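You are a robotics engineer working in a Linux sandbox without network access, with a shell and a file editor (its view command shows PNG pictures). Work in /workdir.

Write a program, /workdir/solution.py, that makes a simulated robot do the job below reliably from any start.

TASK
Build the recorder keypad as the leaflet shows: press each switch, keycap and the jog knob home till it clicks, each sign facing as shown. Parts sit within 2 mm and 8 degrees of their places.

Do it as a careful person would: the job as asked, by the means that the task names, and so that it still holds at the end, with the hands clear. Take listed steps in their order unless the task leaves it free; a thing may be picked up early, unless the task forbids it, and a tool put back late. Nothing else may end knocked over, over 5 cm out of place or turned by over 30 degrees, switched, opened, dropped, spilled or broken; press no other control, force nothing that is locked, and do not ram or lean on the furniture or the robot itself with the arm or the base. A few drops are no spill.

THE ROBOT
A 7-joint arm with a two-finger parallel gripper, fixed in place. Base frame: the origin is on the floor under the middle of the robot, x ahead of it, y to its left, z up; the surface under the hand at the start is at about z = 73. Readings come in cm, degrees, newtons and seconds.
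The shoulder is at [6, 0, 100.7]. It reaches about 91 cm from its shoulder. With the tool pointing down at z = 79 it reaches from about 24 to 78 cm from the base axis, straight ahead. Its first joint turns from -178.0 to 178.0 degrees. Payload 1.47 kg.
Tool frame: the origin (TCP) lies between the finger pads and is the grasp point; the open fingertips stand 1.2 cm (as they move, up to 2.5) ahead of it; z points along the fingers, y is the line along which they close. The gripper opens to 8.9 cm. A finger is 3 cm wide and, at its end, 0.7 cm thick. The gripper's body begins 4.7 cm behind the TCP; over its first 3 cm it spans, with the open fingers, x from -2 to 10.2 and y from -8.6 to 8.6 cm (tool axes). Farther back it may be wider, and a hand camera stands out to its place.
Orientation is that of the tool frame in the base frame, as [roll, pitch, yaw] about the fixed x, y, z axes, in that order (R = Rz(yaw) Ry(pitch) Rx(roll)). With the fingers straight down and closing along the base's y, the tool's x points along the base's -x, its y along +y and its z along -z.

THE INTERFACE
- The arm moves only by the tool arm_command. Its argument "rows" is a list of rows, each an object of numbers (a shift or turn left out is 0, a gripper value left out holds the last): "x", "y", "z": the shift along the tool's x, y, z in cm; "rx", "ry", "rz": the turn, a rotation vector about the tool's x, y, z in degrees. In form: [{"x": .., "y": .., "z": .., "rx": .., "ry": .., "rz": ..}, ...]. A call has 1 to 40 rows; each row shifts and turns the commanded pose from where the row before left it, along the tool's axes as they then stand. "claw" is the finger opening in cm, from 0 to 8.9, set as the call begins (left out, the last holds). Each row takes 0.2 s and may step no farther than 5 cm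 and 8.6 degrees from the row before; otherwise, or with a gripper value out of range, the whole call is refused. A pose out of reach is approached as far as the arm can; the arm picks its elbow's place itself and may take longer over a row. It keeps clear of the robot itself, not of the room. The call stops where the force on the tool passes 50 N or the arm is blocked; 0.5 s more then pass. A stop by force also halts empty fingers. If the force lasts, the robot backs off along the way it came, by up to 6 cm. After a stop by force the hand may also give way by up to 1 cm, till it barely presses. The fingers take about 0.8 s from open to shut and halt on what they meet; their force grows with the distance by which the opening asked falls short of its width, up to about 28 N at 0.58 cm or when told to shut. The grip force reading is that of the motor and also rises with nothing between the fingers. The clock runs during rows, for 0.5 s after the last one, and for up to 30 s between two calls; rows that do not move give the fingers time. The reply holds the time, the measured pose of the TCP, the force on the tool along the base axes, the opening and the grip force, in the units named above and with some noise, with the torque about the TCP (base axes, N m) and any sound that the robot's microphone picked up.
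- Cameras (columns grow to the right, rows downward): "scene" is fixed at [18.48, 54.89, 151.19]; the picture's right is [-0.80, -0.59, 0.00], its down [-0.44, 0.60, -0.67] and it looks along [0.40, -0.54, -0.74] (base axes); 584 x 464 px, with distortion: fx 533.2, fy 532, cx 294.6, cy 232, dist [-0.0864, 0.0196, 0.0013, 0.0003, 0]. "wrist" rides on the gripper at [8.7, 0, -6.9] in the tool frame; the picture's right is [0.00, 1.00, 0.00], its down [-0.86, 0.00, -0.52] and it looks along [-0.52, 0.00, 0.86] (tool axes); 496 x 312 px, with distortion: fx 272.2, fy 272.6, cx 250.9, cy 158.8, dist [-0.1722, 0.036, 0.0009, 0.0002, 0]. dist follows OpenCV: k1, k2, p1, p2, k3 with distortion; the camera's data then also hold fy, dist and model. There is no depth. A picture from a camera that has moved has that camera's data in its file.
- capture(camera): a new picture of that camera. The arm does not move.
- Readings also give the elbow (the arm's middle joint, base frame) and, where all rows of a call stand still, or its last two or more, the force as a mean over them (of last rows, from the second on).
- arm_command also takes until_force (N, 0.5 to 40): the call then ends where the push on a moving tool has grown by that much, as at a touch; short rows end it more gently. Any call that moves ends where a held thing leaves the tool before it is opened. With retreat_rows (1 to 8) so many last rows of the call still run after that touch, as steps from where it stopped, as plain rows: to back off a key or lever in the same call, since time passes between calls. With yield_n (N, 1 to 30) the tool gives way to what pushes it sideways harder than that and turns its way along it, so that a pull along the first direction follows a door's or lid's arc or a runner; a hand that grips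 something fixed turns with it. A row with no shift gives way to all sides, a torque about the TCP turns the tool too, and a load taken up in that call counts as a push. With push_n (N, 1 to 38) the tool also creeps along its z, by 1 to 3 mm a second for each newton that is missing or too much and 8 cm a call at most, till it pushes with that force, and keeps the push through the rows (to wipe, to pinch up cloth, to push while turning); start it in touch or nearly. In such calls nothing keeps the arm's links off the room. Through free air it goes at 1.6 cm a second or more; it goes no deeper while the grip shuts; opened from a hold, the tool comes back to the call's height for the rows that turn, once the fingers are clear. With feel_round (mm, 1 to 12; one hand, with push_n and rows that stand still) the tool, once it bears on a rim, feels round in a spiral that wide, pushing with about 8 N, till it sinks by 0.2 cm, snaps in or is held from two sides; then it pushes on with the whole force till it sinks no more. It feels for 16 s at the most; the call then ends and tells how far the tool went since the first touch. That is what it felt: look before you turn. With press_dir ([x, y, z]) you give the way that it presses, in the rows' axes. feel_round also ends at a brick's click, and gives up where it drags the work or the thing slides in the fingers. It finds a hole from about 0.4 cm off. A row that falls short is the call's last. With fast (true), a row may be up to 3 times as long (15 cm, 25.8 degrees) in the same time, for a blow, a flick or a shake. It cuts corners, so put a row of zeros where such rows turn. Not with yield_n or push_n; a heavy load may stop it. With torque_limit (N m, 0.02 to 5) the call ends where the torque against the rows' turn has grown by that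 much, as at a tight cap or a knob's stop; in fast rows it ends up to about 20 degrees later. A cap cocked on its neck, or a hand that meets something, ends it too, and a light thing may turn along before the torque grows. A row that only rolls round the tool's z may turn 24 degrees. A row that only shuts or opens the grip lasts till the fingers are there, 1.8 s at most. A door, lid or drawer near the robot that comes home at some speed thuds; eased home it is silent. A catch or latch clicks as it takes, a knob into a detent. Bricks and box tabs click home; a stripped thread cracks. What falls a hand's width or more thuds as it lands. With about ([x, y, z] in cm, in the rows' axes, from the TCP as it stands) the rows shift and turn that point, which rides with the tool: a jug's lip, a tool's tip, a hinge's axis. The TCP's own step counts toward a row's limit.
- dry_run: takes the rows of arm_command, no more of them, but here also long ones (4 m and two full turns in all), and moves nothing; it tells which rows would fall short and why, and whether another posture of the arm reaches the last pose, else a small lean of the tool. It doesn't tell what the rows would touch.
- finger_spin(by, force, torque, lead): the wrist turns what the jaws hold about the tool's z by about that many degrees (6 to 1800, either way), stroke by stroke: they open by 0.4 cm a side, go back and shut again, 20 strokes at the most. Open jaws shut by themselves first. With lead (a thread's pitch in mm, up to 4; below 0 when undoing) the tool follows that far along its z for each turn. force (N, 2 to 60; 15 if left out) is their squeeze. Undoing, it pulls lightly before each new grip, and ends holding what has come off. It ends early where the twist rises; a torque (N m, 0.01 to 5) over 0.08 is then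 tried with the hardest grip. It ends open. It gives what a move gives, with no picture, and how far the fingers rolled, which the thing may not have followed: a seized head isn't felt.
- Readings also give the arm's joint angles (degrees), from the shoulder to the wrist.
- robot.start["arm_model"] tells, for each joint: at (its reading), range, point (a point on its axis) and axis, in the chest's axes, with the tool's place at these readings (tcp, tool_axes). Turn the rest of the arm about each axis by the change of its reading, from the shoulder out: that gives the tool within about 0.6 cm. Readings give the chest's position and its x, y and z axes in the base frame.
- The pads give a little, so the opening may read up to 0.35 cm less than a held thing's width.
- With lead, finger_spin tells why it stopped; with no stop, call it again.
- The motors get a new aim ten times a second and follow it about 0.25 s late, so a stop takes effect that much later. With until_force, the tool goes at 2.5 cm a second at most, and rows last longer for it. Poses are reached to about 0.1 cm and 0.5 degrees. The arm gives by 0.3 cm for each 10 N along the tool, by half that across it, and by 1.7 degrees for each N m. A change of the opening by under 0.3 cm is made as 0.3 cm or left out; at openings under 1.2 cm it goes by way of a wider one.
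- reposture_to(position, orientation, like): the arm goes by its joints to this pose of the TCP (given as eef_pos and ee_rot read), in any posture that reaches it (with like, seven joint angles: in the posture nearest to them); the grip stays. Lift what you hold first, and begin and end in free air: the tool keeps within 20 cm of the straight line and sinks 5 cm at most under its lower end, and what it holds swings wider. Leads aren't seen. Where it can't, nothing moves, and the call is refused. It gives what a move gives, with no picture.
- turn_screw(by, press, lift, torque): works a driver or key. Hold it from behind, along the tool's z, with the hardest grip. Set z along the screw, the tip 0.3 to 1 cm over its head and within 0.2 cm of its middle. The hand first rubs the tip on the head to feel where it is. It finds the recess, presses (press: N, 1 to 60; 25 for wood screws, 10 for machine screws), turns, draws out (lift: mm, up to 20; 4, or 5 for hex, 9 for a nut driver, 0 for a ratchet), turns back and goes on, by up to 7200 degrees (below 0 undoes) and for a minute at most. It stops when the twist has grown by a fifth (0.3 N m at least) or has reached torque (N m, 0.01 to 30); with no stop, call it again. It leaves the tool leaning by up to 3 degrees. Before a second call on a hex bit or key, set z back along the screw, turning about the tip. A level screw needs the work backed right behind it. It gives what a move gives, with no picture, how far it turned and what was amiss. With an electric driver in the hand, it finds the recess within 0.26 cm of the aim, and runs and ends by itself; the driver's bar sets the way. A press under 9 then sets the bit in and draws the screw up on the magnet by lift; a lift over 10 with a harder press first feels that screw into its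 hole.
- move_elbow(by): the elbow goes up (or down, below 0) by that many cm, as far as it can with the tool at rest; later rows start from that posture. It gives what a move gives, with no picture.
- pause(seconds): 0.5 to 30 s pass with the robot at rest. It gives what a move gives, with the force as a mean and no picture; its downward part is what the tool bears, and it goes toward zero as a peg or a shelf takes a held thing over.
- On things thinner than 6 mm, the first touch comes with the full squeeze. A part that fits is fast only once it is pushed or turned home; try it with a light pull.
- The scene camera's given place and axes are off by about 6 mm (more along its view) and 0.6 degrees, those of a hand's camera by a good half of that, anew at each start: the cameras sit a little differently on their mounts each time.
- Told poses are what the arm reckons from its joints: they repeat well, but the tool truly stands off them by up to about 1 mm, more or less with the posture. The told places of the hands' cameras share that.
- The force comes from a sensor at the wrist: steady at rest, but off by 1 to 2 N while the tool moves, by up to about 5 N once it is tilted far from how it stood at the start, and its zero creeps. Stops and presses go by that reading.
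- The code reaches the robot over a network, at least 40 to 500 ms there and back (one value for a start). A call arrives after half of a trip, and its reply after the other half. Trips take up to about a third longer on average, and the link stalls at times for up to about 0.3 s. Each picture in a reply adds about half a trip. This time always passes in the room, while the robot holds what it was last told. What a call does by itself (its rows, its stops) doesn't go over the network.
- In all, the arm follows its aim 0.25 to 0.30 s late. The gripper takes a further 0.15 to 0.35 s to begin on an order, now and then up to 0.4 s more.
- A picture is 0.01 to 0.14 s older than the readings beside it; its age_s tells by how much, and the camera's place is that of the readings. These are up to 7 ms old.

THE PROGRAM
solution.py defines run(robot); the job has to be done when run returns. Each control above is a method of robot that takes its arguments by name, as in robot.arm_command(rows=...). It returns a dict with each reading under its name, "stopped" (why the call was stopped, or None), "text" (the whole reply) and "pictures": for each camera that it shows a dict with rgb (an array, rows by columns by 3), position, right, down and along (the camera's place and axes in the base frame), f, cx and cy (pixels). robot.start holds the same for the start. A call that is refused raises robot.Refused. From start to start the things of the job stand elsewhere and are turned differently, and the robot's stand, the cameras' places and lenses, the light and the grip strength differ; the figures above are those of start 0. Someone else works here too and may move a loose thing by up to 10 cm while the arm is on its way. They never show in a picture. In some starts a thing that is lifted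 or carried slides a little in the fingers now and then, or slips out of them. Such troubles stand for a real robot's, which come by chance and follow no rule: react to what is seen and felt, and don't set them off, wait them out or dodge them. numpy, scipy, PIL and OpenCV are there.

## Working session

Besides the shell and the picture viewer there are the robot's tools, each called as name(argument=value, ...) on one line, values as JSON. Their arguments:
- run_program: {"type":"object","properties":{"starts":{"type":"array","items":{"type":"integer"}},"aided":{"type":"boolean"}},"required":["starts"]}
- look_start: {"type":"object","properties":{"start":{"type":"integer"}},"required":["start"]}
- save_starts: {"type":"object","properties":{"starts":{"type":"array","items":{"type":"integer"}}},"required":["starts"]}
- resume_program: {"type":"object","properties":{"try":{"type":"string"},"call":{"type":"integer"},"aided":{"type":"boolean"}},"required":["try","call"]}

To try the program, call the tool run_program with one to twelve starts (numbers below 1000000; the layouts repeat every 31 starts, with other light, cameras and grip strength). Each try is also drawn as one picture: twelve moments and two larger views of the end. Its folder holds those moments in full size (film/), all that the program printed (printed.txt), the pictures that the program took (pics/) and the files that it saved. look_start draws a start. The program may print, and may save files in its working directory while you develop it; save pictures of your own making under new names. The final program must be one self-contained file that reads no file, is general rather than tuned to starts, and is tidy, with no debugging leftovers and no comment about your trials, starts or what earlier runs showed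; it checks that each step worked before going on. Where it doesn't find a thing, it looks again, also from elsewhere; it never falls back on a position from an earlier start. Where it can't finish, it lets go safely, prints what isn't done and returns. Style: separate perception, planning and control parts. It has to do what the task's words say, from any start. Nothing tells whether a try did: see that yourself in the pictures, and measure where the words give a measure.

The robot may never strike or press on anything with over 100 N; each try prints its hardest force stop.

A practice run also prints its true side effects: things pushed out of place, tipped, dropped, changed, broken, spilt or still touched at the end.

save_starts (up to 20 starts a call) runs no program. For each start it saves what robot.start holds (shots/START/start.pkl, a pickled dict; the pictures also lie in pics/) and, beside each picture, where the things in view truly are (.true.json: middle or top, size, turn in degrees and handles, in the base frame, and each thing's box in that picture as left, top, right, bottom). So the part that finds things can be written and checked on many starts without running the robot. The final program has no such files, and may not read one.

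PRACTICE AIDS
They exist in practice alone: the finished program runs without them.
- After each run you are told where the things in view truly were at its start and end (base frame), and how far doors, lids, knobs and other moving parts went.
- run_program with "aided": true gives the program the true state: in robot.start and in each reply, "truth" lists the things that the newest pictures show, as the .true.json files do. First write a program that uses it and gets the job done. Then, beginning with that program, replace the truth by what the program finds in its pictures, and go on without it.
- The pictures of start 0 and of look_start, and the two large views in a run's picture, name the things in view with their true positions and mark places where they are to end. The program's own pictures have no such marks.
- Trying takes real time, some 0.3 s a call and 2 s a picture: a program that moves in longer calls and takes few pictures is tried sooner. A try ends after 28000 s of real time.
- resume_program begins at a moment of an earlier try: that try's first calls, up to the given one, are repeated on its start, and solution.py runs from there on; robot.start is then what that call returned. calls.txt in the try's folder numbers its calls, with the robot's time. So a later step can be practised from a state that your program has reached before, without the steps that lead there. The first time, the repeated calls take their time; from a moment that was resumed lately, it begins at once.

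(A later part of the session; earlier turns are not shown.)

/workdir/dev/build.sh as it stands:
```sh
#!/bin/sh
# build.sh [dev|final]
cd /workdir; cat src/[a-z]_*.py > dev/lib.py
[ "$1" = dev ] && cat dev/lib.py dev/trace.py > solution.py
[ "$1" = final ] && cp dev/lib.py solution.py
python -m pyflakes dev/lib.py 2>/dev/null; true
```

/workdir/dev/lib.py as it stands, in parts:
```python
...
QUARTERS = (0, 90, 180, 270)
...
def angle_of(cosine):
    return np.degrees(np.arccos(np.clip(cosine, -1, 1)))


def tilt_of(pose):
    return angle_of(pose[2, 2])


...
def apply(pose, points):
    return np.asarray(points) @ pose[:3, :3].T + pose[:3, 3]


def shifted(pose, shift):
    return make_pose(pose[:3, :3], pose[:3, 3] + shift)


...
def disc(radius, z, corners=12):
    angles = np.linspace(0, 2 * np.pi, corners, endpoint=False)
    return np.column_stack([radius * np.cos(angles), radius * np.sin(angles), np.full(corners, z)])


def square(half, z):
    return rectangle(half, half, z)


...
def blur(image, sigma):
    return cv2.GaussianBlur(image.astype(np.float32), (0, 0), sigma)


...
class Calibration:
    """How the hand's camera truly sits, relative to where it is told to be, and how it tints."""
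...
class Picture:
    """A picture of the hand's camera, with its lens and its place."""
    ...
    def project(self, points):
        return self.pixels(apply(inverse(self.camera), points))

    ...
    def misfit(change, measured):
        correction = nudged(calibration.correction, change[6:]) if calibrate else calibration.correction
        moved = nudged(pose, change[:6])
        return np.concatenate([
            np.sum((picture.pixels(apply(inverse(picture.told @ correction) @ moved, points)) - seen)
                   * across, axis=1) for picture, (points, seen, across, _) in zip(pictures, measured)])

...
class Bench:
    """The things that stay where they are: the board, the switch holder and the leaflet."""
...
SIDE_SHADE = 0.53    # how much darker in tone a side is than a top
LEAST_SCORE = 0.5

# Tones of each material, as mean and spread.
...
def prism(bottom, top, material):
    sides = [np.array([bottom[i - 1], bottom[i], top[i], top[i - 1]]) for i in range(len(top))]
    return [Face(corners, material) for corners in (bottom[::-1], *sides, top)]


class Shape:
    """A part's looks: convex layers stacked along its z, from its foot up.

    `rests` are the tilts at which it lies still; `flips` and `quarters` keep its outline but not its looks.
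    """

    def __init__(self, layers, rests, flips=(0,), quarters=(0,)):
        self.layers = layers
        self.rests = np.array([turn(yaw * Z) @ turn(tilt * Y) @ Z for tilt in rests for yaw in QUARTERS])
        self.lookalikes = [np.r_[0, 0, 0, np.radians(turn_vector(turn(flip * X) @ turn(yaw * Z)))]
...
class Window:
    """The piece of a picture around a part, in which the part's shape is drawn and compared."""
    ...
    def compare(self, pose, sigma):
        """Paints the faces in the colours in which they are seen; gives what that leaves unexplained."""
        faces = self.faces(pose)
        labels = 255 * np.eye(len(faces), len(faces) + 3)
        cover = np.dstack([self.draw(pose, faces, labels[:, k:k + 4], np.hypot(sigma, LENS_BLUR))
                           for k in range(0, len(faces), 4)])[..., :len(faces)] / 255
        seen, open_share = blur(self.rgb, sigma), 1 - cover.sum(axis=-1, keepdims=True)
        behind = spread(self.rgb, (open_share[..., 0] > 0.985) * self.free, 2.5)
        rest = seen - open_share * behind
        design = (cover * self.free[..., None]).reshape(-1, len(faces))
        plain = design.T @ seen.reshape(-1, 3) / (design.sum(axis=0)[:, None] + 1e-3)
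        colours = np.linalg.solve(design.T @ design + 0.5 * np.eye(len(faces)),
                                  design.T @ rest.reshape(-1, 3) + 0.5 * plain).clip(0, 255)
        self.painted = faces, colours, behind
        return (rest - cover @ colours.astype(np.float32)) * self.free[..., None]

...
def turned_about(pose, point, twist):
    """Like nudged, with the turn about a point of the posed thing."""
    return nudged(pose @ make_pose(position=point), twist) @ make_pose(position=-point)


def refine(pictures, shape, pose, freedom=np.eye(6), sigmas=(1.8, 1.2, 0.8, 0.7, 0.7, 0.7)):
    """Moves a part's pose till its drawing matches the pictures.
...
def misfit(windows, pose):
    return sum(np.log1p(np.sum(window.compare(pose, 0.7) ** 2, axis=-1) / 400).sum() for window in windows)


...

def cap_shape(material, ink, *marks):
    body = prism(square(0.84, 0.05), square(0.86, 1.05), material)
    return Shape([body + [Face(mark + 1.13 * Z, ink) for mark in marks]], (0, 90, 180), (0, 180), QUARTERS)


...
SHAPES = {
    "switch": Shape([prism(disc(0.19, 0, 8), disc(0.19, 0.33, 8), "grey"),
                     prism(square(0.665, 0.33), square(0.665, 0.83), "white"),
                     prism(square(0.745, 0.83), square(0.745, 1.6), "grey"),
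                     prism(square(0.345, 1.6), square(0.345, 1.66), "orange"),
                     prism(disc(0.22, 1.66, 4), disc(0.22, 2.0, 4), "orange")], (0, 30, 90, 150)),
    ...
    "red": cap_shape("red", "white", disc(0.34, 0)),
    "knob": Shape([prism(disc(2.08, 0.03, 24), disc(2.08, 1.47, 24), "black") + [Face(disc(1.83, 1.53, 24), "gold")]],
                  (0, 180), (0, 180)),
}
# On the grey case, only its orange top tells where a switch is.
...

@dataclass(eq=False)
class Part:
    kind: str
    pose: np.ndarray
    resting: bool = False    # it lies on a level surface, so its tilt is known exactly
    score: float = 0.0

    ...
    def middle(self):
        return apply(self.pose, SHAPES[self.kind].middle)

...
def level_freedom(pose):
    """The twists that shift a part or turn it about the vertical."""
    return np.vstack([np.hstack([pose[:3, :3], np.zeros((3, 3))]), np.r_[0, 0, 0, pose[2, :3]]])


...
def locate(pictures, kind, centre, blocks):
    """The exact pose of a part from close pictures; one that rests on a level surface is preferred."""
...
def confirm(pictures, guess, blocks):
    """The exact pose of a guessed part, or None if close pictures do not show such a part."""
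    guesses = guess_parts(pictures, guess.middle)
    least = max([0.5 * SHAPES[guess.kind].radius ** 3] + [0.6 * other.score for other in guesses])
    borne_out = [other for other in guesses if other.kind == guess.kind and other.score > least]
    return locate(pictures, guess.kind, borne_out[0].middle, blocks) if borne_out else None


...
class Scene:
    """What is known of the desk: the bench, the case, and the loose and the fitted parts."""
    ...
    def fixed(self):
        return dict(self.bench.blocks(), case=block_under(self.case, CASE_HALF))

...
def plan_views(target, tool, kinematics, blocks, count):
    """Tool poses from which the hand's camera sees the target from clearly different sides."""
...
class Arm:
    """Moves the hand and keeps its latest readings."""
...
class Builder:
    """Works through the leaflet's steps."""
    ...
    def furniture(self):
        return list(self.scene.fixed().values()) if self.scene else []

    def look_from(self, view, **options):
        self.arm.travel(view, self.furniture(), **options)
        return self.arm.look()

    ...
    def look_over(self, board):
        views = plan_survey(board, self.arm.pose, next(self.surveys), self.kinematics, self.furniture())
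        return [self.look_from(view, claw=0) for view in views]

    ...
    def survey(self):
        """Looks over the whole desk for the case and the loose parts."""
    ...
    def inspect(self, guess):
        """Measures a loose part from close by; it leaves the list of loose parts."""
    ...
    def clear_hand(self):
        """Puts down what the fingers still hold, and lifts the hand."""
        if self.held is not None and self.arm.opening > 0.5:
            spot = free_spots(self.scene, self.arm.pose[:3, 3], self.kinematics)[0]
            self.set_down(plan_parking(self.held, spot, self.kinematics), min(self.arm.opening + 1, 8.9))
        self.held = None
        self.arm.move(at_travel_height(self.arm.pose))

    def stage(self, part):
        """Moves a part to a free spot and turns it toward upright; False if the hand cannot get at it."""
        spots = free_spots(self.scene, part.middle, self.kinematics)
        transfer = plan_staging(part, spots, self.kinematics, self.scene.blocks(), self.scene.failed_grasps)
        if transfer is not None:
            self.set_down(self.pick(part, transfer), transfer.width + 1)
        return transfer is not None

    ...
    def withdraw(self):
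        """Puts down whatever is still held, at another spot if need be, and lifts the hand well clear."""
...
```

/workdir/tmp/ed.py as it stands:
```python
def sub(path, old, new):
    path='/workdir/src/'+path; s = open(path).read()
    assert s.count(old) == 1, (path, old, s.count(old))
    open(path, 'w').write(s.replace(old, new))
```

View /workdir/tmp/m.png

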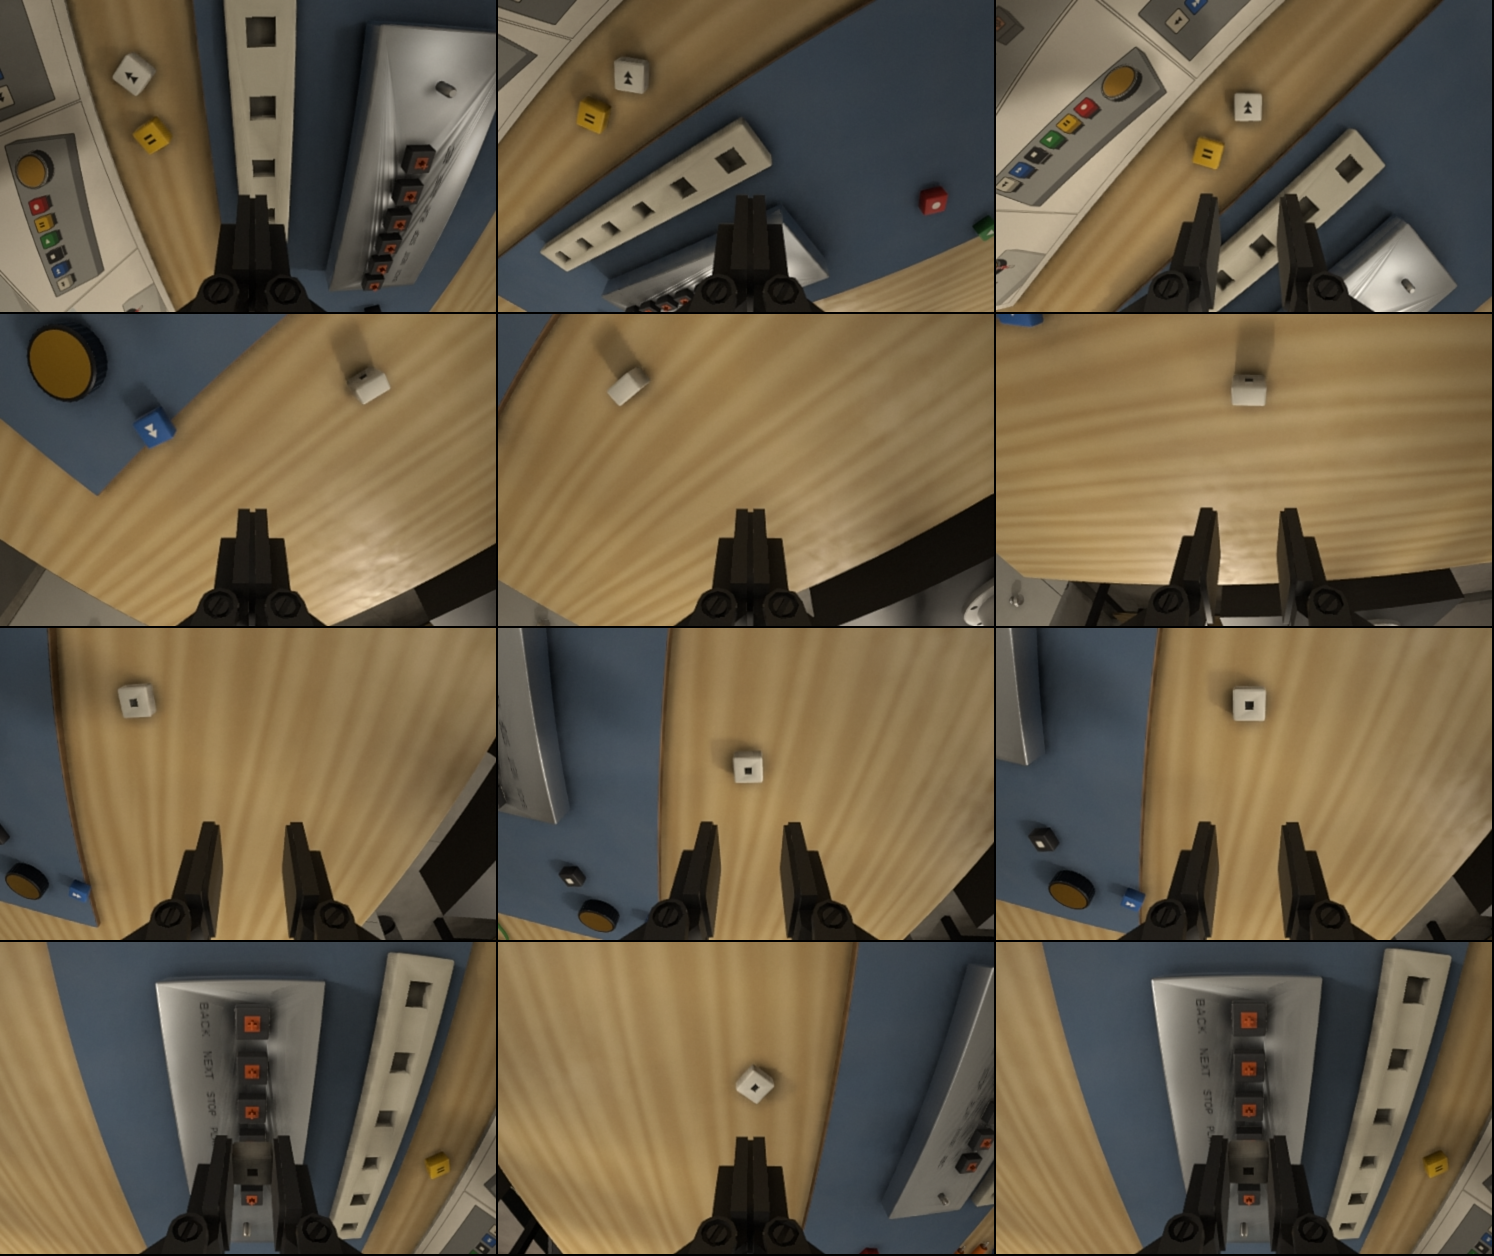

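```bash
cd /workdir; cat src/f_grasp.py src/e_room.py; cat dev/exp.py; python - <<'E'
import cv2, numpy as np
P='runs/034_start117/pics/'
ims=[]
for n,(x,y) in {447:(370,70),451:(253,75),462:(137,73),465:(250,140),467:(253,77),601:(257,143),419:(251,107),473:(252,225)}.items():
    im=cv2.imread(P+f'{n}_wrist.png')[y-32:y+32,x-32:x+32]
    ims.append(cv2.resize(im,None,fx=5,fy=5,interpolation=cv2.INTER_CUBIC))
cv2.imwrite('tmp/m.png',np.vstack([np.hstack(ims[:4]),np.hstack(ims[4:])]))
E
```

```text
# ======================================================================================
# Planning: grasps and places
# ======================================================================================


@dataclass
class Transfer:
    """How a part is taken and where it is let go, as poses of the tool."""
    grasp: np.ndarray
    release: np.ndarray
    width: float
    opening: float
    final: bool = False    # it ends in the part's seat


def finger_room(axes, tips, width, opening, blocks):
    """How clear the fingers stay while they close, for each place (n, 3) of the fingertips."""
    points = np.vstack([finger_points(width)[::2], finger_points(opening)]) @ axes.T
    return clearance(tips[:, None] + points, [block for block in blocks if block.distance(tips).min() < 5.5])


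def tool_at(axes, tips, width):
    return make_pose(axes, tips - tip_depth(width) * axes[:, 2])


def is_usable(tool, opening, kinematics, blocks):
    """Whether the hand can come down to the pose."""
    body = apply(tool, body_points(opening) + tip_depth(opening) * Z)
    return clearance(body, blocks) > 0.8 and all(
        kinematics.posture(pose) is not None for pose in (tool, at_travel_height(tool)))


def is_repeat(grasp, failed):
    twists = (twist_between(grasp, other) for other in failed)
    return any(np.linalg.norm(twist[:3]) < 1.0 and np.linalg.norm(twist[3:]) < 0.25 for twist in twists)


def plan_fitting(part, seat, kinematics, blocks, failed=()):
    """A square grasp from the part's top with which it goes straight into its seat, or None."""
    if not part.resting or tilt_of(part.pose) > 45:
        return None
    fit, options = FITS[part.kind], []
    for facing, spin in itertools.product((0, 180), range(0, 360, fit.period)):
        ends = part.pose, seat @ make_pose(turn(spin * Z), fit.loose * Z)
        axes = pointing_down(facing - spin)
        rolls = [wrap(bearing(end[:3, :3] @ axes[:, 0]) - kinematics.azimuth(end[:3, 3])) for end in ends]
        effort = (abs(rolls[0] - rolls[1]) + abs(rolls[0]) + abs(rolls[1])) / 600
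        places = lattice([0, 0.3, -0.3, 0.6, -0.6], [0], [0, -0.12, -0.24])
        tips = fit.tip * Z + places @ axes.T
        for gap, gap_cost in FINGER_GAPS:
            opening = fit.width + 2 * gap
            room = np.minimum(*(finger_room(end[:3, :3] @ axes, apply(end, tips), fit.width, opening, blocks)
                                for end in ends))
            cost = np.abs(places) @ [0.5, 0, 2.5] + 12 * np.maximum(0.2 - room, 0) + 99 * (room < LEAST_ROOM)
            tool = tool_at(axes, tips[cost.argmin()], fit.width)
            transfer = Transfer(ends[0] @ tool, ends[1] @ tool, fit.width, opening, final=True)
            if room.max() >= LEAST_ROOM and not is_repeat(transfer.grasp, failed):
                options.append((cost.min() + gap_cost + effort, transfer))
    for _, transfer in sorted(options, key=lambda option: option[0]):
        if all(is_usable(tool, transfer.opening, kinematics, blocks) for tool in (transfer.grasp, transfer.release)):
            return transfer
    return None


def gripped_points(kind):
    """Points that fill the piece of a part that the pads can bear on."""
    fit = FITS[kind]
    heights, across = np.linspace(*fit.band, 7), np.linspace(-fit.width / 2, fit.width / 2, 11)
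    if kind == "knob":
        return np.vstack([disc(fit.width / 2, z, 72) for z in heights])
    return lattice(across, across, heights)


def ways_to_turn(part):
    """Tool axes for a grasp, each with a turn that leaves the part as upright as it was or more so.

    The cheapest come first; those that do not close on two flat sides are the last resort.
    """
    fit = FITS[part.kind]
    sides = [part.pose[:3, :3] @ turn(yaw * Z) @ X for yaw in range(0, 360, min(fit.period, 90))]
    tilts = sorted({0, fit.settles, -fit.settles, 90, -90})
    lines = [(line, [turn(tilt * line) @ part.pose[:3, 2] for tilt in tilts] + [Z], 0)
             for line in sides if abs(line[2]) < 0.65]
    lines += [(turn(yaw * Z) @ X, [Z], 8) for yaw in bearing(part.pose[:3, 2]) + np.arange(0, 360, 22.5)]
    ways = []
    for (line, ups, cost), pitch in itertools.product(lines, range(-30, 61, 10)):
        down = unit(line[2] * line - Z)
        axes = np.column_stack([np.cross(line, down), line, down]) @ turn(pitch * Y)
        for up in ups:
            tilt, *leans = angle_of([up @ part.pose[:3, 2], -axes[2, 2], -up @ axes[:, 2]])
            if max(leans) < 63:
                to_do = tilt / 75 + REGRASP_COST * (tilt > 1.5 * fit.settles + 4) + 3 * (tilt > 100)
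                awkwardness = 2 * abs(up @ line) + np.sum(np.square(leans)) / 3000
                ways.append((cost + to_do + awkwardness, axes, turn(swing(up, Z))))
    return sorted(ways, key=lambda way: way[0])


def best_hold(part, axes, righting, blocks):
    """Where the fingertips best go, clear of all around and of the floor once the part is righted.

    Gives the cost, their place, the part's width and the opening.
    """
    gripped = apply(part.pose, gripped_points(part.kind))
    body = (gripped - gripped.mean(axis=0)) @ axes
    whole = np.vstack([body, (apply(part.pose, SHAPES[part.kind].corners) - gripped.mean(axis=0)) @ axes])
    low, high = whole[:, 1].min(), whole[:, 1].max()
    places = lattice(np.arange(-1.4, 1.5, 0.2), [(low + high) / 2], np.arange(-0.6, 1.01, 0.08))
    on_pad = [(np.abs(side[:, 0] - places[:, :1]) < FINGER_HALF_WIDTH - 0.1) & (side[:, 2] < places[:, 2:])
              for side in (whole[whole[:, 1] < low + 0.03], whole[whole[:, 1] > high - 0.03])]
    share = np.minimum(*(side.mean(axis=1) for side in on_pad))
    up = righting[2] @ axes
    over_floor = places @ up + np.min(finger_points(high - low + 1) @ up) - np.min(whole @ up)
    kept = (share > 0.22) & (over_floor > 0.04)
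    options = [(np.inf,) * 4]
    for gap, gap_cost in FINGER_GAPS if kept.any() else ():
        tips = gripped.mean(axis=0) + places[kept] @ axes.T
        room = finger_room(axes, tips, high - low, high - low + 2 * gap, blocks)
        cost = (gap_cost + 4 * np.maximum(0.7 - share[kept], 0) + 8 * np.maximum(0.2 - room, 0)
                + 0.1 * np.abs(places[kept, 0]) + np.where(room < LEAST_ROOM, np.inf, 0))
        options.append((cost.min(), tips[cost.argmin()], high - low, high - low + 2 * gap))
    return min(options, key=lambda option: option[0])


def plan_release(part, grasp, righting, opening, spots, kinematics, blocks):
    """The tool pose at which to let go, or None; a part laid on its side has to be easy to take again."""
    foot = np.min((apply(part.pose, SHAPES[part.kind].corners) - part.middle) @ righting[2])
    side = np.copysign(1, wrap(heading_of(grasp) - kinematics.azimuth(part.middle)))
    heading, second_best = heading_of(make_pose(righting) @ grasp), None
    for spot, roll in itertools.product(spots, side * np.array([85, -85, 55, -55, 20, 115, -115])):
        rotation = turn((kinematics.azimuth(spot) + roll - heading) * Z) @ righting
        release = make_pose(rotation, spot - foot * Z) @ shifted(grasp, -part.middle)
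        if is_usable(release, opening, kinematics, blocks):
            laid = Part(part.kind, release @ inverse(grasp) @ part.pose)
            if abs(tilt_of(laid.pose) - 90) > 10 or plan_staging(laid, spots, kinematics, blocks, (), REGRASP_COST):
                return release
            second_best = release if second_best is None else second_best
    return second_best


def plan_staging(part, spots, kinematics, blocks, failed=(), cost_limit=np.inf):
    """A transfer to one of the free spots that turns the part toward upright on the way, or None."""
    best = None
    for cost, axes, righting in ways_to_turn(part):
        if cost > cost_limit:
            break
        if kinematics.posture(tool_at(axes, part.middle, 2.0), strict=False) is None:
            continue
        hold_cost, tips, width, opening = best_hold(part, axes, righting, blocks)
        if cost + hold_cost >= cost_limit:
            continue
        grasp = tool_at(axes, tips, width)
        if not is_repeat(grasp, failed) and is_usable(grasp, opening, kinematics, blocks):
            release = plan_release(part, grasp, righting, opening, spots, kinematics, blocks)
            if release is not None:
                cost_limit, best = cost + hold_cost, Transfer(grasp, release, width, opening)
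    return best


def plan_parking(held, spot, kinematics):
    """The upright tool pose at which a held part stands on the spot."""
    axes = pointing_down(kinematics.azimuth(spot) + 45)
    return make_pose(axes, spot + apply(held.pose, SHAPES[held.kind].corners)[:, 2].max() * Z)


def free_spots(scene, near, kinematics):
    """A few level, bare places within easy reach, at best on the way from `near` to the case."""
    fixed = scene.fixed()
    spots = np.array([kinematics.shoulder * (1, 1, 0) + turn(azimuth * Z) @ (reach, 0, BOARD_Z)
                      for reach in range(36, 57, 2) for azimuth in range(-48, 49, 3)])
    floors = floor_under(spots[:, None] + disc(4.0, 0), fixed)
    spots[:, 2] = floors[:, 0]
    room = np.min([fixed[name].distance(spots) for name in ("case", "holder", "leaflet")]
                  + [np.linalg.norm(spots - part.middle, axis=1) - 1.5 for part in scene.loose]
                  + [KDTree(scene.occupied).query(spots[:, :2])[0], np.linalg.norm(spots - near, axis=1) + 2],
                  axis=0)
    along = np.abs(apply(inverse(scene.bench.board), spots)[:, 0])
    way = np.linalg.norm(spots - near, axis=1) + 2 * np.linalg.norm(spots - scene.case[:3, 3], axis=1)
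    unfit = (np.ptp(floors, axis=1) > 0.1) | (along > DESK_HALF_WIDTH - 15)
    cost = way + 30 * np.maximum(6.5 - room, 0) + 1000 * unfit
    chosen = [spots[cost.argmin()]]
    for index in np.argsort(cost):
        if room[index] > 3.5 and not unfit[index] and np.linalg.norm(chosen - spots[index], axis=1).min() > 7:
            chosen.append(spots[index])
    return chosen[:5]


def likeliest_seat(misses):
    """Where a seat most likely is, counted from where it was seen, given the places at which it was missed."""
    places = lattice(*[np.linspace(-0.3, 0.3, 31)] * 2, [0])
    off = np.abs(places[:, None] - misses)[..., :2].max(axis=-1)
    return places[np.argmin(np.sum(places ** 2, axis=1) / 0.2 ** 2 + 2 * np.exp(-(off / 0.1) ** 4).sum(axis=1))]


def hand_clearance(tool, opening, blocks):
    points = np.vstack([finger_points(opening)[::3], body_points(opening)])
    return clearance(apply(tool, points + tip_depth(opening) * Z), blocks)


def at_travel_height(tool):
    """The pose lifted till the hand passes over everything that lies on the desk."""
    room = hand_clearance(tool, 3.0, [])
    return shifted(tool, max(0.0, TRAVEL_HEIGHT - room) * Z)


def view_along(target, axes, ray, kinematics, blocks, distance=13.0):
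    """The tool pose with these axes whose camera sees the target along a ray (tool axes), or None."""
    side = -axes @ unit(np.array(ray))
    view = make_pose(axes, target - axes @ CAMERA_IN_TOOL)
    rise = at_travel_height(view)[2, 3] - view[2, 3]
    view = shifted(view, side * max(distance, rise / max(side[2], 0.3)))
    return view if hand_clearance(view, 6.0, blocks) > 1.8 and kinematics.posture(view) is not None else None


def plan_sweep(places, headings, height, kinematics, blocks):
    """Views straight down on the places, with the first heading that is within reach."""
    views = []
    for place in places:
        inward = -turn(kinematics.azimuth(place) * Z) @ X
        tries = (view_along(place + pull * inward, pointing_down(heading, 31), (-0.6, 0, 1), kinematics, blocks, height)
                 for pull in range(0, 20, 3) for heading in headings)
        views += itertools.islice((view for view in tries if view is not None), 1)
    return views


def plan_survey(board, tool, round_number, kinematics, blocks):
    """A pass along the board, from its nearer end, that also shows the desk around it; each round differs."""
    along = np.linspace(37, -37, 8) * np.copysign(1, apply(inverse(board), tool[:3, 3])[0])
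    away, height = ((2, 25), (5, 27), (-5, 27))[round_number % 3]
    side = np.copysign(1, wrap(heading_of(tool) - bearing(board[:3, 1])))
    headings = bearing(board[:3, 1]) + side * np.array([90, 70, 50, 30, 10])
    return plan_sweep(apply(board, lattice(along, [away], [0])), headings, height, kinematics, blocks)


def plan_circuit(target, tool, kinematics, blocks):
    """Views of one point with the hand turned and leant in many ways."""
    side = np.copysign(1, heading_of(tool))
    views = [view_along(target, pointing_down(kinematics.azimuth(target) + side * roll, pitch), (-0.45, 0, 1),
                        kinematics, blocks, 18.0)
             for roll, pitch in ((135, 20), (90, 0), (30, 5), (-45, 10), (-90, 30), (-90, 0))]
    return [view for view in views if view is not None]


def plan_aim(target, tool, kinematics, blocks):
    """A view of the target with the hand turned as it will work there, so that its errors cancel."""
    rays = unit(lattice([-0.24, -0.36, -0.5, -0.65], [0, 0.3, -0.3, 0.55, -0.55], [1]))
    for ray in sorted(rays, key=lambda ray: tool[2, :3] @ ray):
        sight_line = target - np.outer(np.arange(2.2, 8, 0.5), tool[:3, :3] @ ray)
        view = view_along(target, tool[:3, :3], ray, kinematics, blocks)
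        if view is not None and clearance(sight_line, blocks) > 0.5:
            return view
    return at_travel_height(tool)


def plan_views(target, tool, kinematics, blocks, count):
    """Tool poses from which the hand's camera sees the target from clearly different sides."""
    azimuth = kinematics.azimuth(target)
    roll_now = wrap(heading_of(tool) - kinematics.azimuth(tool[:3, 3]))
    sides = [Z] + [turn((azimuth + around) * Z) @ turn(slant * Y) @ Z
                   for slant in (28, 45) for around in range(0, 360, 30)]
    sides = [side for side in sides
             if clearance(target + np.outer(np.arange(2.2, 8, 0.5), side), blocks) > 0.7]
    rays = [unit(np.array([-ahead, aside, 1.0])) for ahead in (0.22, 0.5, 0.72)
            for aside in (-0.45, 0.0, 0.45)]
    options = []
    for roll in (roll_now, *range(-150, 151, 60)):
        upright = pointing_down(azimuth + roll)
        for side, ray in itertools.product(sides, rays):
            lean, slant = angle_of([-side @ upright @ ray, side[2]])
            if lean < 40:
                cost = lean + 0.3 * abs(roll - roll_now) + max(0.0, slant - 30) * 1.5
                options.append((cost, side, upright, ray))
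    views, taken = [], []
    for _, side, upright, ray in sorted(options, key=lambda option: option[0]):
        if any(side @ other > np.cos(np.radians(27)) for other in taken):
            continue
        view = view_along(target, turn(swing(upright @ ray, -side)) @ upright, ray, kinematics, blocks)
        if view is not None:
            views.append(view)
            taken.append(side)
            if len(views) == count:
                break
    return views


def plan_travel(start, joints, goal, kinematics, blocks):
    """A path between two poses at travel height that keeps the wrist within its range."""
    roll = (joints[6] - kinematics.posture(goal, strict=False)[6]
            + kinematics.azimuth(goal[:3, 3]) - kinematics.azimuth(start[:3, 3]))
    for pull in (0.0, 5.0, 10.0, 16.0):
        first, last = (shifted(end, pull * (0.15 * Z - turn(kinematics.azimuth(end[:3, 3]) * Z) @ X))
                       for end in (start, goal))
        path = rolling_path(first, last, roll, TRAVEL_STEP)
        if all(hand_clearance(pose, 6.0, blocks) > 1.4
               and kinematics.posture(pose, strict=False) is not None for pose in path[1:-1:3]):
            break
    if pull:
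        path = straight_path(start, first, TRAVEL_STEP) + path + straight_path(last, goal, TRAVEL_STEP)
    return path


"""exp.py RUN STEPS_DONE experiment.py : writes solution.py that restores the scene of RUN and runs experiment(builder)"""
import sys, glob, pickle, numpy as np
d=glob.glob(f'/workdir/runs/{sys.argv[1]}*')[0]; start,rec,kept=pickle.load(open(d+'/rec.pkl','rb'))
k=[k for k in kept if k['name']=='take_stock'][-1]
L=lambda a: 'np.array(%r)'%np.asarray(a).tolist()
src=open('/workdir/dev/lib.py').read()+f'''
def run(robot):
    b=Builder(robot)
    b.arm.calibration=Calibration({L(k['cal'][0])},3,np.float32({L(k['cal'][2])}))
    B=Bench.__new__(Bench); B.board,B.holder,B.leaflet={','.join(map(L,k['bench']))}
    b.scene=Scene(B,{L(k['case'])}); b.scene.steps_done={sys.argv[2]}; b.scene.occupied=np.zeros((1,2))
    experiment(b)
'''+open(sys.argv[3]).read()+open('/workdir/dev/trace.py').read()
open('/workdir/solution.py','w').write(src)
```

View /workdir/tmp/m.png

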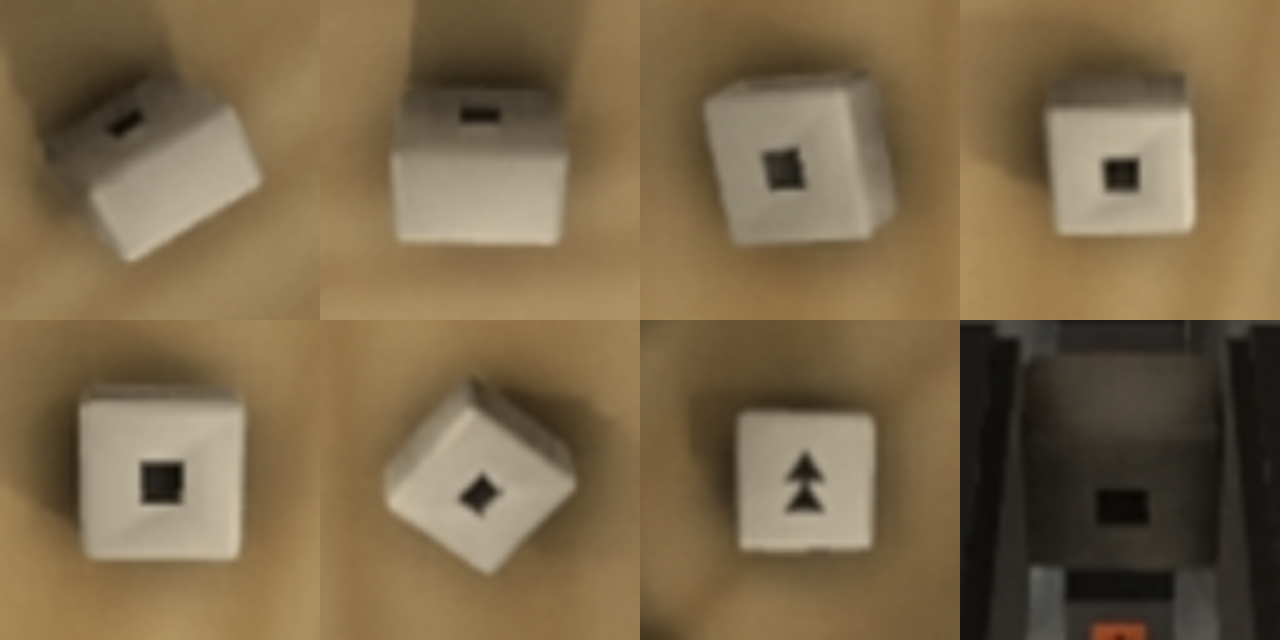

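```bash
cd /workdir && cp solution.py dev/final_v1.py && cat > dev/flip.py <<'E'


# ---------------- development only: turns the parts over and keeps pictures ----------------
import pickle
SHOTS, SETS = [], []
def _look(self):
    reply = self.robot.capture(camera="wrist")
    SHOTS.append((reply["pictures"]["wrist"], self.pose, self.opening, reply.get("truth")))
    return Picture(reply["pictures"]["wrist"], self.pose, self.opening, self.calibration)
Arm.look = _look

def flipped(part):
    return Part(part.kind, turned_about(part.pose, SHAPES[part.kind].middle, np.r_[0, 0, 0, np.pi, 0, 0]), part.resting)

def record(b, guess, tag):
    first = len(SHOTS)
    pictures = [b.look_from(v) for v in plan_views(guess.middle, b.arm.pose, b.kinematics, b.furniture(), 4)]
    SETS.append(dict(tag=tag, kind=guess.kind, true=flipped(guess).pose, shots=range(first, len(SHOTS))))
    part = locate(pictures, guess.kind, guess.middle, b.scene.fixed())
    alike = [turned_about(part.pose, SHAPES[part.kind].middle, t) for t in SHAPES[part.kind].lookalikes]
    part.pose = max(alike, key=lambda p: 3 * p[:3, 2] @ guess.pose[:3, 2] + p[:3, 0] @ guess.pose[:3, 0])
    SETS[-1]["true"] = flipped(part).pose
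    print(tag, guess.kind, "tilt", round(180 - tilt_of(part.pose)), part.resting, part.middle.round(1))
    return part

def stock(b, tag):
    first = len(SHOTS)
    b.look_over(b.scene.bench.board)
    SETS.append(dict(tag=tag, kind=None, shots=range(first, len(SHOTS))))

def run(robot):
    b = Builder(robot)
    b.clear_hand(); b.survey()
    try:
        lying = {}
        for kind in KINDS:
            try:
                part = flipped(b.inspect(next(p for p in b.scene.loose if p.kind == kind)))
                if b.stage(part):
                    b.scene.loose[0] = lying[kind] = record(b, b.scene.loose[0], "side")
            except Setback as e:
                print(kind, e); b.clear_hand()
        stock(b, "sides")
        for kind, part in lying.items():
            if kind in STAY:
                continue
            try:
                b.scene.loose.remove(part)
                if b.stage(part):
                    b.scene.loose[0] = record(b, b.scene.loose[0], "head")
            except Setback as e:
                print(kind, e); b.clear_hand()
        stock(b, "heads")
        b.withdraw()
    finally:
        c, B = b.arm.calibration, b.scene.bench
        pickle.dump(dict(shots=SHOTS, sets=SETS, cal=(c.correction, c.margin, c.cast), bench=(B.board, B.holder, B.leaflet), case=b.scene.case), open("flip.pkl", "wb"))
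E
sh dev/build.sh; (cat dev/lib.py dev/flip.py; echo 'KINDS = CAPS + ("knob",); STAY = ()') > solution.py
```

```text
(no output)
```

run_program(starts=[150], aided=true)

```text
start 150: the program ran to its end; ended at 466 s after 317 calls; force stops 0; side effects: none; picture: runs/035_start150/film.png
truly, at the start (base frame, cm): keypad case middle [59.0, 12.3, 75.4], turned -90.0 degrees; key switch middle [74.7, 16.6, 74.0], turned -45.0 degrees; key switch middle [66.8, -6.7, 74.8], turned 77.0 degrees; key switch middle [66.4, 30.2, 74.8], turned -13.0 degrees; key switch middle [76.7, 23.3, 73.8], turned -133.0 degrees; key switch middle [61.5, -1.0, 74.8], turned -34.0 degrees; key switch middle [73.2, 2.1, 74.0], turned 41.0 degrees; white keycap middle [75.6, 10.0, 73.5], turned -132.0 degrees; blue keycap middle [50.1, 0.9, 74.3], turned 89.0 degrees; black keycap middle [51.1, 30.8, 74.3], turned -13.0 degrees; green keycap middle [54.6, -18.3, 74.3], turned 159.0 degrees; yellow keycap middle [74.4, 30.7, 73.5], turned 141.0 degrees; red keycap middle [63.6, -18.2, 74.3], turned -130.0 degrees; jog knob middle [44.1, 32.6, 73.7], turned 33.0 degrees; blue work board middle [60.0, 12.3, 73.4], turned -90.0 degrees; switch holder middle [68.5, 12.3, 74.4], turned -90.0 degrees
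truly, at the end (base frame, cm): keypad case middle [59.0, 12.3, 75.4], turned -90.0 degrees; key switch middle [66.8, -6.7, 74.8], turned 77.0 degrees; key switch middle [66.4, 30.2, 74.8], turned -13.0 degrees; key switch middle [61.5, -1.0, 74.8], turned -34.0 degrees; key switch middle [73.2, 2.1, 74.0], turned 41.0 degrees; blue keycap middle [40.7, 9.2, 73.9], turned -70.0 degrees; black keycap middle [42.7, 24.1, 73.5], turned 39.0 degrees; yellow keycap middle [41.9, 0.1, 73.9], turned 175.0 degrees; red keycap middle [53.7, -5.0, 74.7], turned 89.0 degrees; jog knob middle [44.1, 32.6, 73.7], turned 33.0 degrees; green patch lead middle [75.3, 48.4, 73.3]; green patch plug middle [73.2, 38.3, 73.6], turned 180.0 degrees; green patch plug middle [77.4, 38.3, 73.6], turned 180.0 degrees; red patch lead middle [83.7, 48.3, 73.3]
white the fingers did not get a proper hold
side blue tilt 0 True [43.5  5.9 73.5]
side black tilt 90 True [43.3 19.2 73.9]
side green tilt 90 True [55.4 -7.9 74.7]
side yellow tilt 0 True [43.8 -3.9 73.5]
side red tilt 0 True [ 42.1 -11.7  73.5]
knob it has moved
head blue tilt 90 True [40.7  9.3 73.9]
head black tilt 180 True [42.7 24.2 73.6]
head green tilt 180 True [ 58.7 -11.7  74.3]
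head yellow tilt 90 True [41.9  0.2 73.8]
head red tilt 90 True [53.7 -5.  74.7]
```

```bash
cd /workdir && cat > tmp/fl.py <<'E'
import sys, glob, pickle; sys.path.insert(0,'/workdir/dev')
from lib import *
def load(run):
    D=pickle.load(open(glob.glob(f'/workdir/runs/{run}*')[0]+'/flip.pkl','rb'))
    cal=Calibration(*D['cal']); B=Bench.__new__(Bench); B.board,B.holder,B.leaflet=D['bench']
    S=Scene(B,D['case']); P=[Picture(d,t,o,cal) for d,t,o,_ in D['shots']]
    return D,S,P
def crop(p,x,r=30,k=4):
    u=p.project(x); g=np.stack(np.meshgrid(*[np.arange(-r,r,1/k)]*2),-1)+u
    return cv2.remap(p.rgb,g.astype(np.float32),None,cv2.INTER_CUBIC).clip(0,255).astype(np.uint8)[...,::-1]
E
python - <<'E'
import sys; sys.path.insert(0,'/workdir/tmp')
from fl import *
D,S,P=load('035')
rows=[]
for s in D['sets']:
    if s['kind']:
        m=apply(s['true'],SHAPES[s['kind']].middle)
        T=[t for t in D['shots'][s['shots'][0]][3] if s['kind'] in t['name'] and 'cap' in t['name']]
        print(s['tag'],s['kind'],m.round(2),[(t['centre'],t['yaw'],t['tilt'],t['foot_top_z']) for t in T])
        ims=[crop(P[i],m,30,3) for i in s['shots']]
        while len(ims)<4: ims.append(ims[0]*0)
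        rows.append(np.hstack(ims))
cv2.imwrite('tmp/m.png',np.hstack([np.vstack(rows[:5]),np.vstack(rows[5:])]))
E
```

```text
side blue [43.49  5.93 73.53] [([43.5, 5.9, 73.5], 94.0, 0, [73.0, 74.1])]
side black [43.29 19.15 73.85] [([43.3, 19.1, 73.9], 20.0, 90, [73.0, 74.8])]
side green [55.39 -7.93 74.69] [([55.4, -8.0, 74.7], -7.0, 90, [73.8, 75.6])]
side yellow [43.76 -3.86 73.52] [([43.7, -3.9, 73.5], 169.0, 0, [73.0, 74.1])]
side red [ 42.13 -11.68  73.54] [([42.1, -11.7, 73.5], -113.0, 0, [73.0, 74.1])]
head blue [40.66  9.29 73.88] [([40.7, 9.2, 73.9], -70.0, 90, [73.0, 74.8])]
head black [42.66 24.16 73.56] [([42.7, 24.1, 73.5], 39.0, 180, [73.0, 74.1])]
head green [ 58.65 -11.73  74.35] [([58.7, -11.8, 74.3], -17.0, 180, [73.8, 74.9])]
head yellow [41.92  0.17 73.84] [([41.9, 0.1, 73.9], 175.0, 90, [73.0, 74.8])]
head red [53.71 -5.03 74.72] [([53.7, -5.0, 74.7], 89.0, 90, [73.8, 75.6])]
```

View /workdir/tmp/m.png

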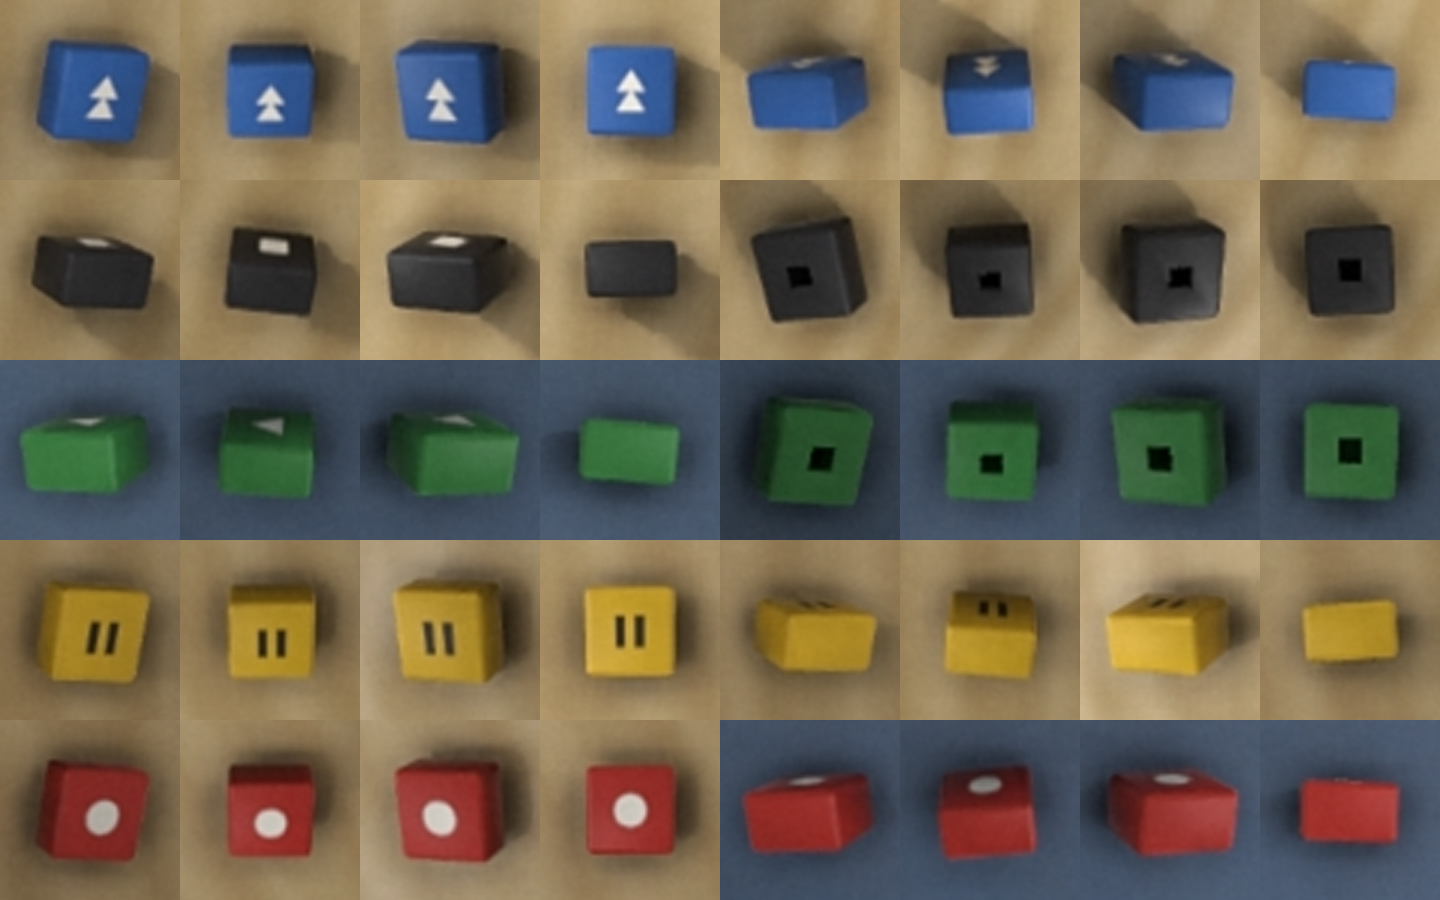

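```bash
cd /workdir && cat tmp/ed.py && python - <<'E'
import sys; sys.path.insert(0,'tmp')
from ed import sub
f='c_parts.py'
try: open(f)
except Exception: pass
import inspect; print(inspect.getsource(sub))
E
```

```text
def sub(path, old, new):
    path='/workdir/src/'+path; s = open(path).read()
    assert s.count(old) == 1, (path, old, s.count(old))
    open(path, 'w').write(s.replace(old, new))
def sub(path, old, new):
    path='/workdir/src/'+path; s = open(path).read()
    assert s.count(old) == 1, (path, old, s.count(old))
    open(path, 'w').write(s.replace(old, new))
```

```bash
cd /workdir && cp -r src dev/src_v1 && cp dev/lib.py dev/lib_v1.py && python - <<'E'
import sys; sys.path.insert(0,'tmp')
from ed import sub
f='c_parts.py'
sub(f,'''LEAST_SCORE = 0.5
''','''MARK_CONTRAST = 1.5  # a mark is at least so many times lighter or darker than the face that bears it
LEAST_SCORE = 0.5
''')
sub(f,'''@dataclass
class Face:
    corners: np.ndarray    # counter-clockwise seen from outside
    material: str
''','''@dataclass(eq=False)
class Face:
    corners: np.ndarray      # counter-clockwise seen from outside
    material: str
    bearer: "Face" = None    # the face on which it is a mark
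''')
sub(f,'''class Shape:
''','''def marked(body, ink, signs, socket):
    """A prism with signs on its top and the dark socket in its underside."""
    return body + [Face(sign, ink, body[-1]) for sign in signs] + [Face(socket[::-1], "black", body[0])]


def with_contrast(faces, colours):
    """The faces' colours with each mark standing out as it must, so that a socket cannot pass for a sign."""
    for index, face in enumerate(faces):
        if face.bearer in faces:
            way = 1 if face.material in ("white", "gold") else -1
            faintest = colours[faces.index(face.bearer)] * MARK_CONTRAST ** way
            if way * np.sum(colours[index] - faintest) < 0:
                colours[index] = faintest
    return colours.clip(0, 255)


class Shape:
''')
sub(f,'''        colours = np.linalg.solve(design.T @ design + 0.5 * np.eye(len(faces)),
                                  design.T @ rest.reshape(-1, 3) + 0.5 * plain).clip(0, 255)
''','''        colours = with_contrast(faces, np.linalg.solve(design.T @ design + 0.5 * np.eye(len(faces)),
                                                       design.T @ rest.reshape(-1, 3) + 0.5 * plain))
''')
sub(f,'''def cap_shape(material, ink, *marks):
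    body = prism(square(0.84, 0.05), square(0.86, 1.05), material)
    return Shape([body + [Face(mark + 1.13 * Z, ink) for mark in marks]], (0, 90, 180), (0, 180), QUARTERS)
''','''def cap_shape(material, ink, *signs):
    body = prism(square(0.84, 0.05), square(0.86, 1.05), material)
    faces = marked(body, ink, [sign + 1.13 * Z for sign in signs], square(0.235, 0.0))
    return Shape([faces], (0, 90, 180), (0, 180), QUARTERS)
''')
sub(f,'''    "knob": Shape([prism(disc(2.08, 0.03, 24), disc(2.08, 1.47, 24), "black") + [Face(disc(1.83, 1.53, 24), "gold")]],
                  (0, 180), (0, 180)),
''','''    "knob": Shape([marked(prism(disc(2.08, 0.03, 24), disc(2.08, 1.47, 24), "black"), "gold", [disc(1.83, 1.53, 24)],
                          disc(0.33, 0.0))], (0, 180), (0, 180)),
''')
E
sh dev/build.sh
cat > tmp/f1.py <<'E'
import sys; sys.path.insert(0,'/workdir/tmp')
from fl import *
for run in sys.argv[1:]:
  D,S,P=load(run)
  for s in D['sets']:
    if s['kind']:
        k=s['kind']; sh=SHAPES[k]; m=apply(s['true'],sh.middle); I=list(s['shots'])
        out=[]
        for J in (I[:2],I[:3],I[1:]):
            V=[P[i] for i in J]
            r=confirm(V,Part(k,shifted(s['true'],[.2,-.2,0])),S.fixed())
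            if r is None: out.append('NONE'); continue
            W=[Window(p,sh,r.pose) for p in V]
            ms=[(misfit(W,turned_about(r.pose,sh.middle,t))) for t in sh.lookalikes]
            h=len(ms)//2
            out.append(f"{angle_of(r.pose[:3,2]@s['true'][:3,2]):3.0f}{'r' if r.resting else ' '} {min(ms[:h]):5.0f}/{min(ms[h:]):5.0f} s{r.score:.1f}")
        print(s['tag'],f'{k:7}',f"T{tilt_of(s['true']):3.0f}",' | '.join(out))
E
python tmp/f1.py 035
```

```text
side blue    T  0   0r  1147/ 1955 s9.6 |   0r  2067/ 3263 s9.7 |   0r  2091/ 3376 s9.1
side black   T 90   0r   619/  964 s7.2 |   0r  1255/ 1763 s7.1 |   0r  1516/ 1876 s6.6
side green   T 90   1r   563/  693 s8.1 |   0r   902/ 1120 s8.0 |   0r   848/ 1039 s7.3
side yellow  T  0   0r   875/ 1390 s10.2 |   0r  1572/ 2283 s10.0 |   0r  1784/ 2427 s8.8
side red     T  0   0r   660/ 1698 s9.4 |   0r  1155/ 2748 s9.5 |   0r  1223/ 2892 s8.0
head blue    T 90   0r  1153/ 1452 s7.7 |   0r  1842/ 2266 s7.5 |   0r  1929/ 2306 s6.9
head black   T180   0r   934/ 1349 s9.6 |   0r  1647/ 2410 s9.9 |   0r  1779/ 2454 s9.5
head green   T180   0r   471/  933 s9.9 |   0r   785/ 1559 s10.0 |   0r   849/ 1698 s9.4
head yellow  T 90   1r   909/  973 s8.0 | 180r  1607/ 1650 s7.8 | 180r  1527/ 1595 s7.0
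head red     T 90   0r   749/  977 s7.6 |   0r  1311/ 1663 s7.6 |   0r  1273/ 1627 s7.0
```

```bash
cd /workdir && cat > tmp/f2.py <<'E'
import sys; sys.path.insert(0,'/workdir/tmp')
from fl import *
D,S,P=load(sys.argv[1])
s=D['sets'][int(sys.argv[2])]; k=s['kind']; sh=SHAPES[k]; V=[P[i] for i in s['shots']][:3]
rows=[]
W=[Window(p,sh,s['true']) for p in V]
for t in sh.lookalikes:
    p0=turned_about(s['true'],sh.middle,t); p=refine(V,sh,p0,level_freedom(p0),(1.2,.8,.7,.7))
    print(np.degrees(t[3:]).round(), round(misfit(W,p0)), round(misfit(W,p)), (apply(p,sh.middle)-apply(p0,sh.middle)).round(3))
    if len(rows)<8:
        ims=[]
        for w in W:
            e=w.compare(p,.7); seen=blur(w.rgb,.7)
            ims+=[cv2.resize(x.clip(0,255).astype(np.uint8)[...,::-1],(165,165),interpolation=cv2.INTER_CUBIC) for x in (seen,seen-e,128+3*e)]
        rows.append(np.hstack(ims))
cv2.imwrite('/workdir/tmp/m.png',np.vstack([rows[i] for i in (0,1,len(rows)//2)]))
E
python tmp/f2.py 035 9
```

```text
[0. 0. 0.] 1621 1627 [ 0.     0.002 -0.004]
[ 0.  0. 90.] 1658 1666 [-0.006  0.001 -0.014]
[  0.   0. 180.] 1634 1636 [-0.001  0.003 -0.003]
[ -0.  -0. -90.] 1651 1662 [-0.003  0.004 -0.004]
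[180.   0.   0.] 1751 1608 [-0.009 -0.026  0.009]
[ 127. -127.    0.] 1759 1615 [-0.011 -0.027  0.004]
[   0. -180.    0.] 1759 1615 [-0.011 -0.027  0.004]
[127. 127.  -0.] 1746 1612 [-0.008 -0.029 -0.003]
```

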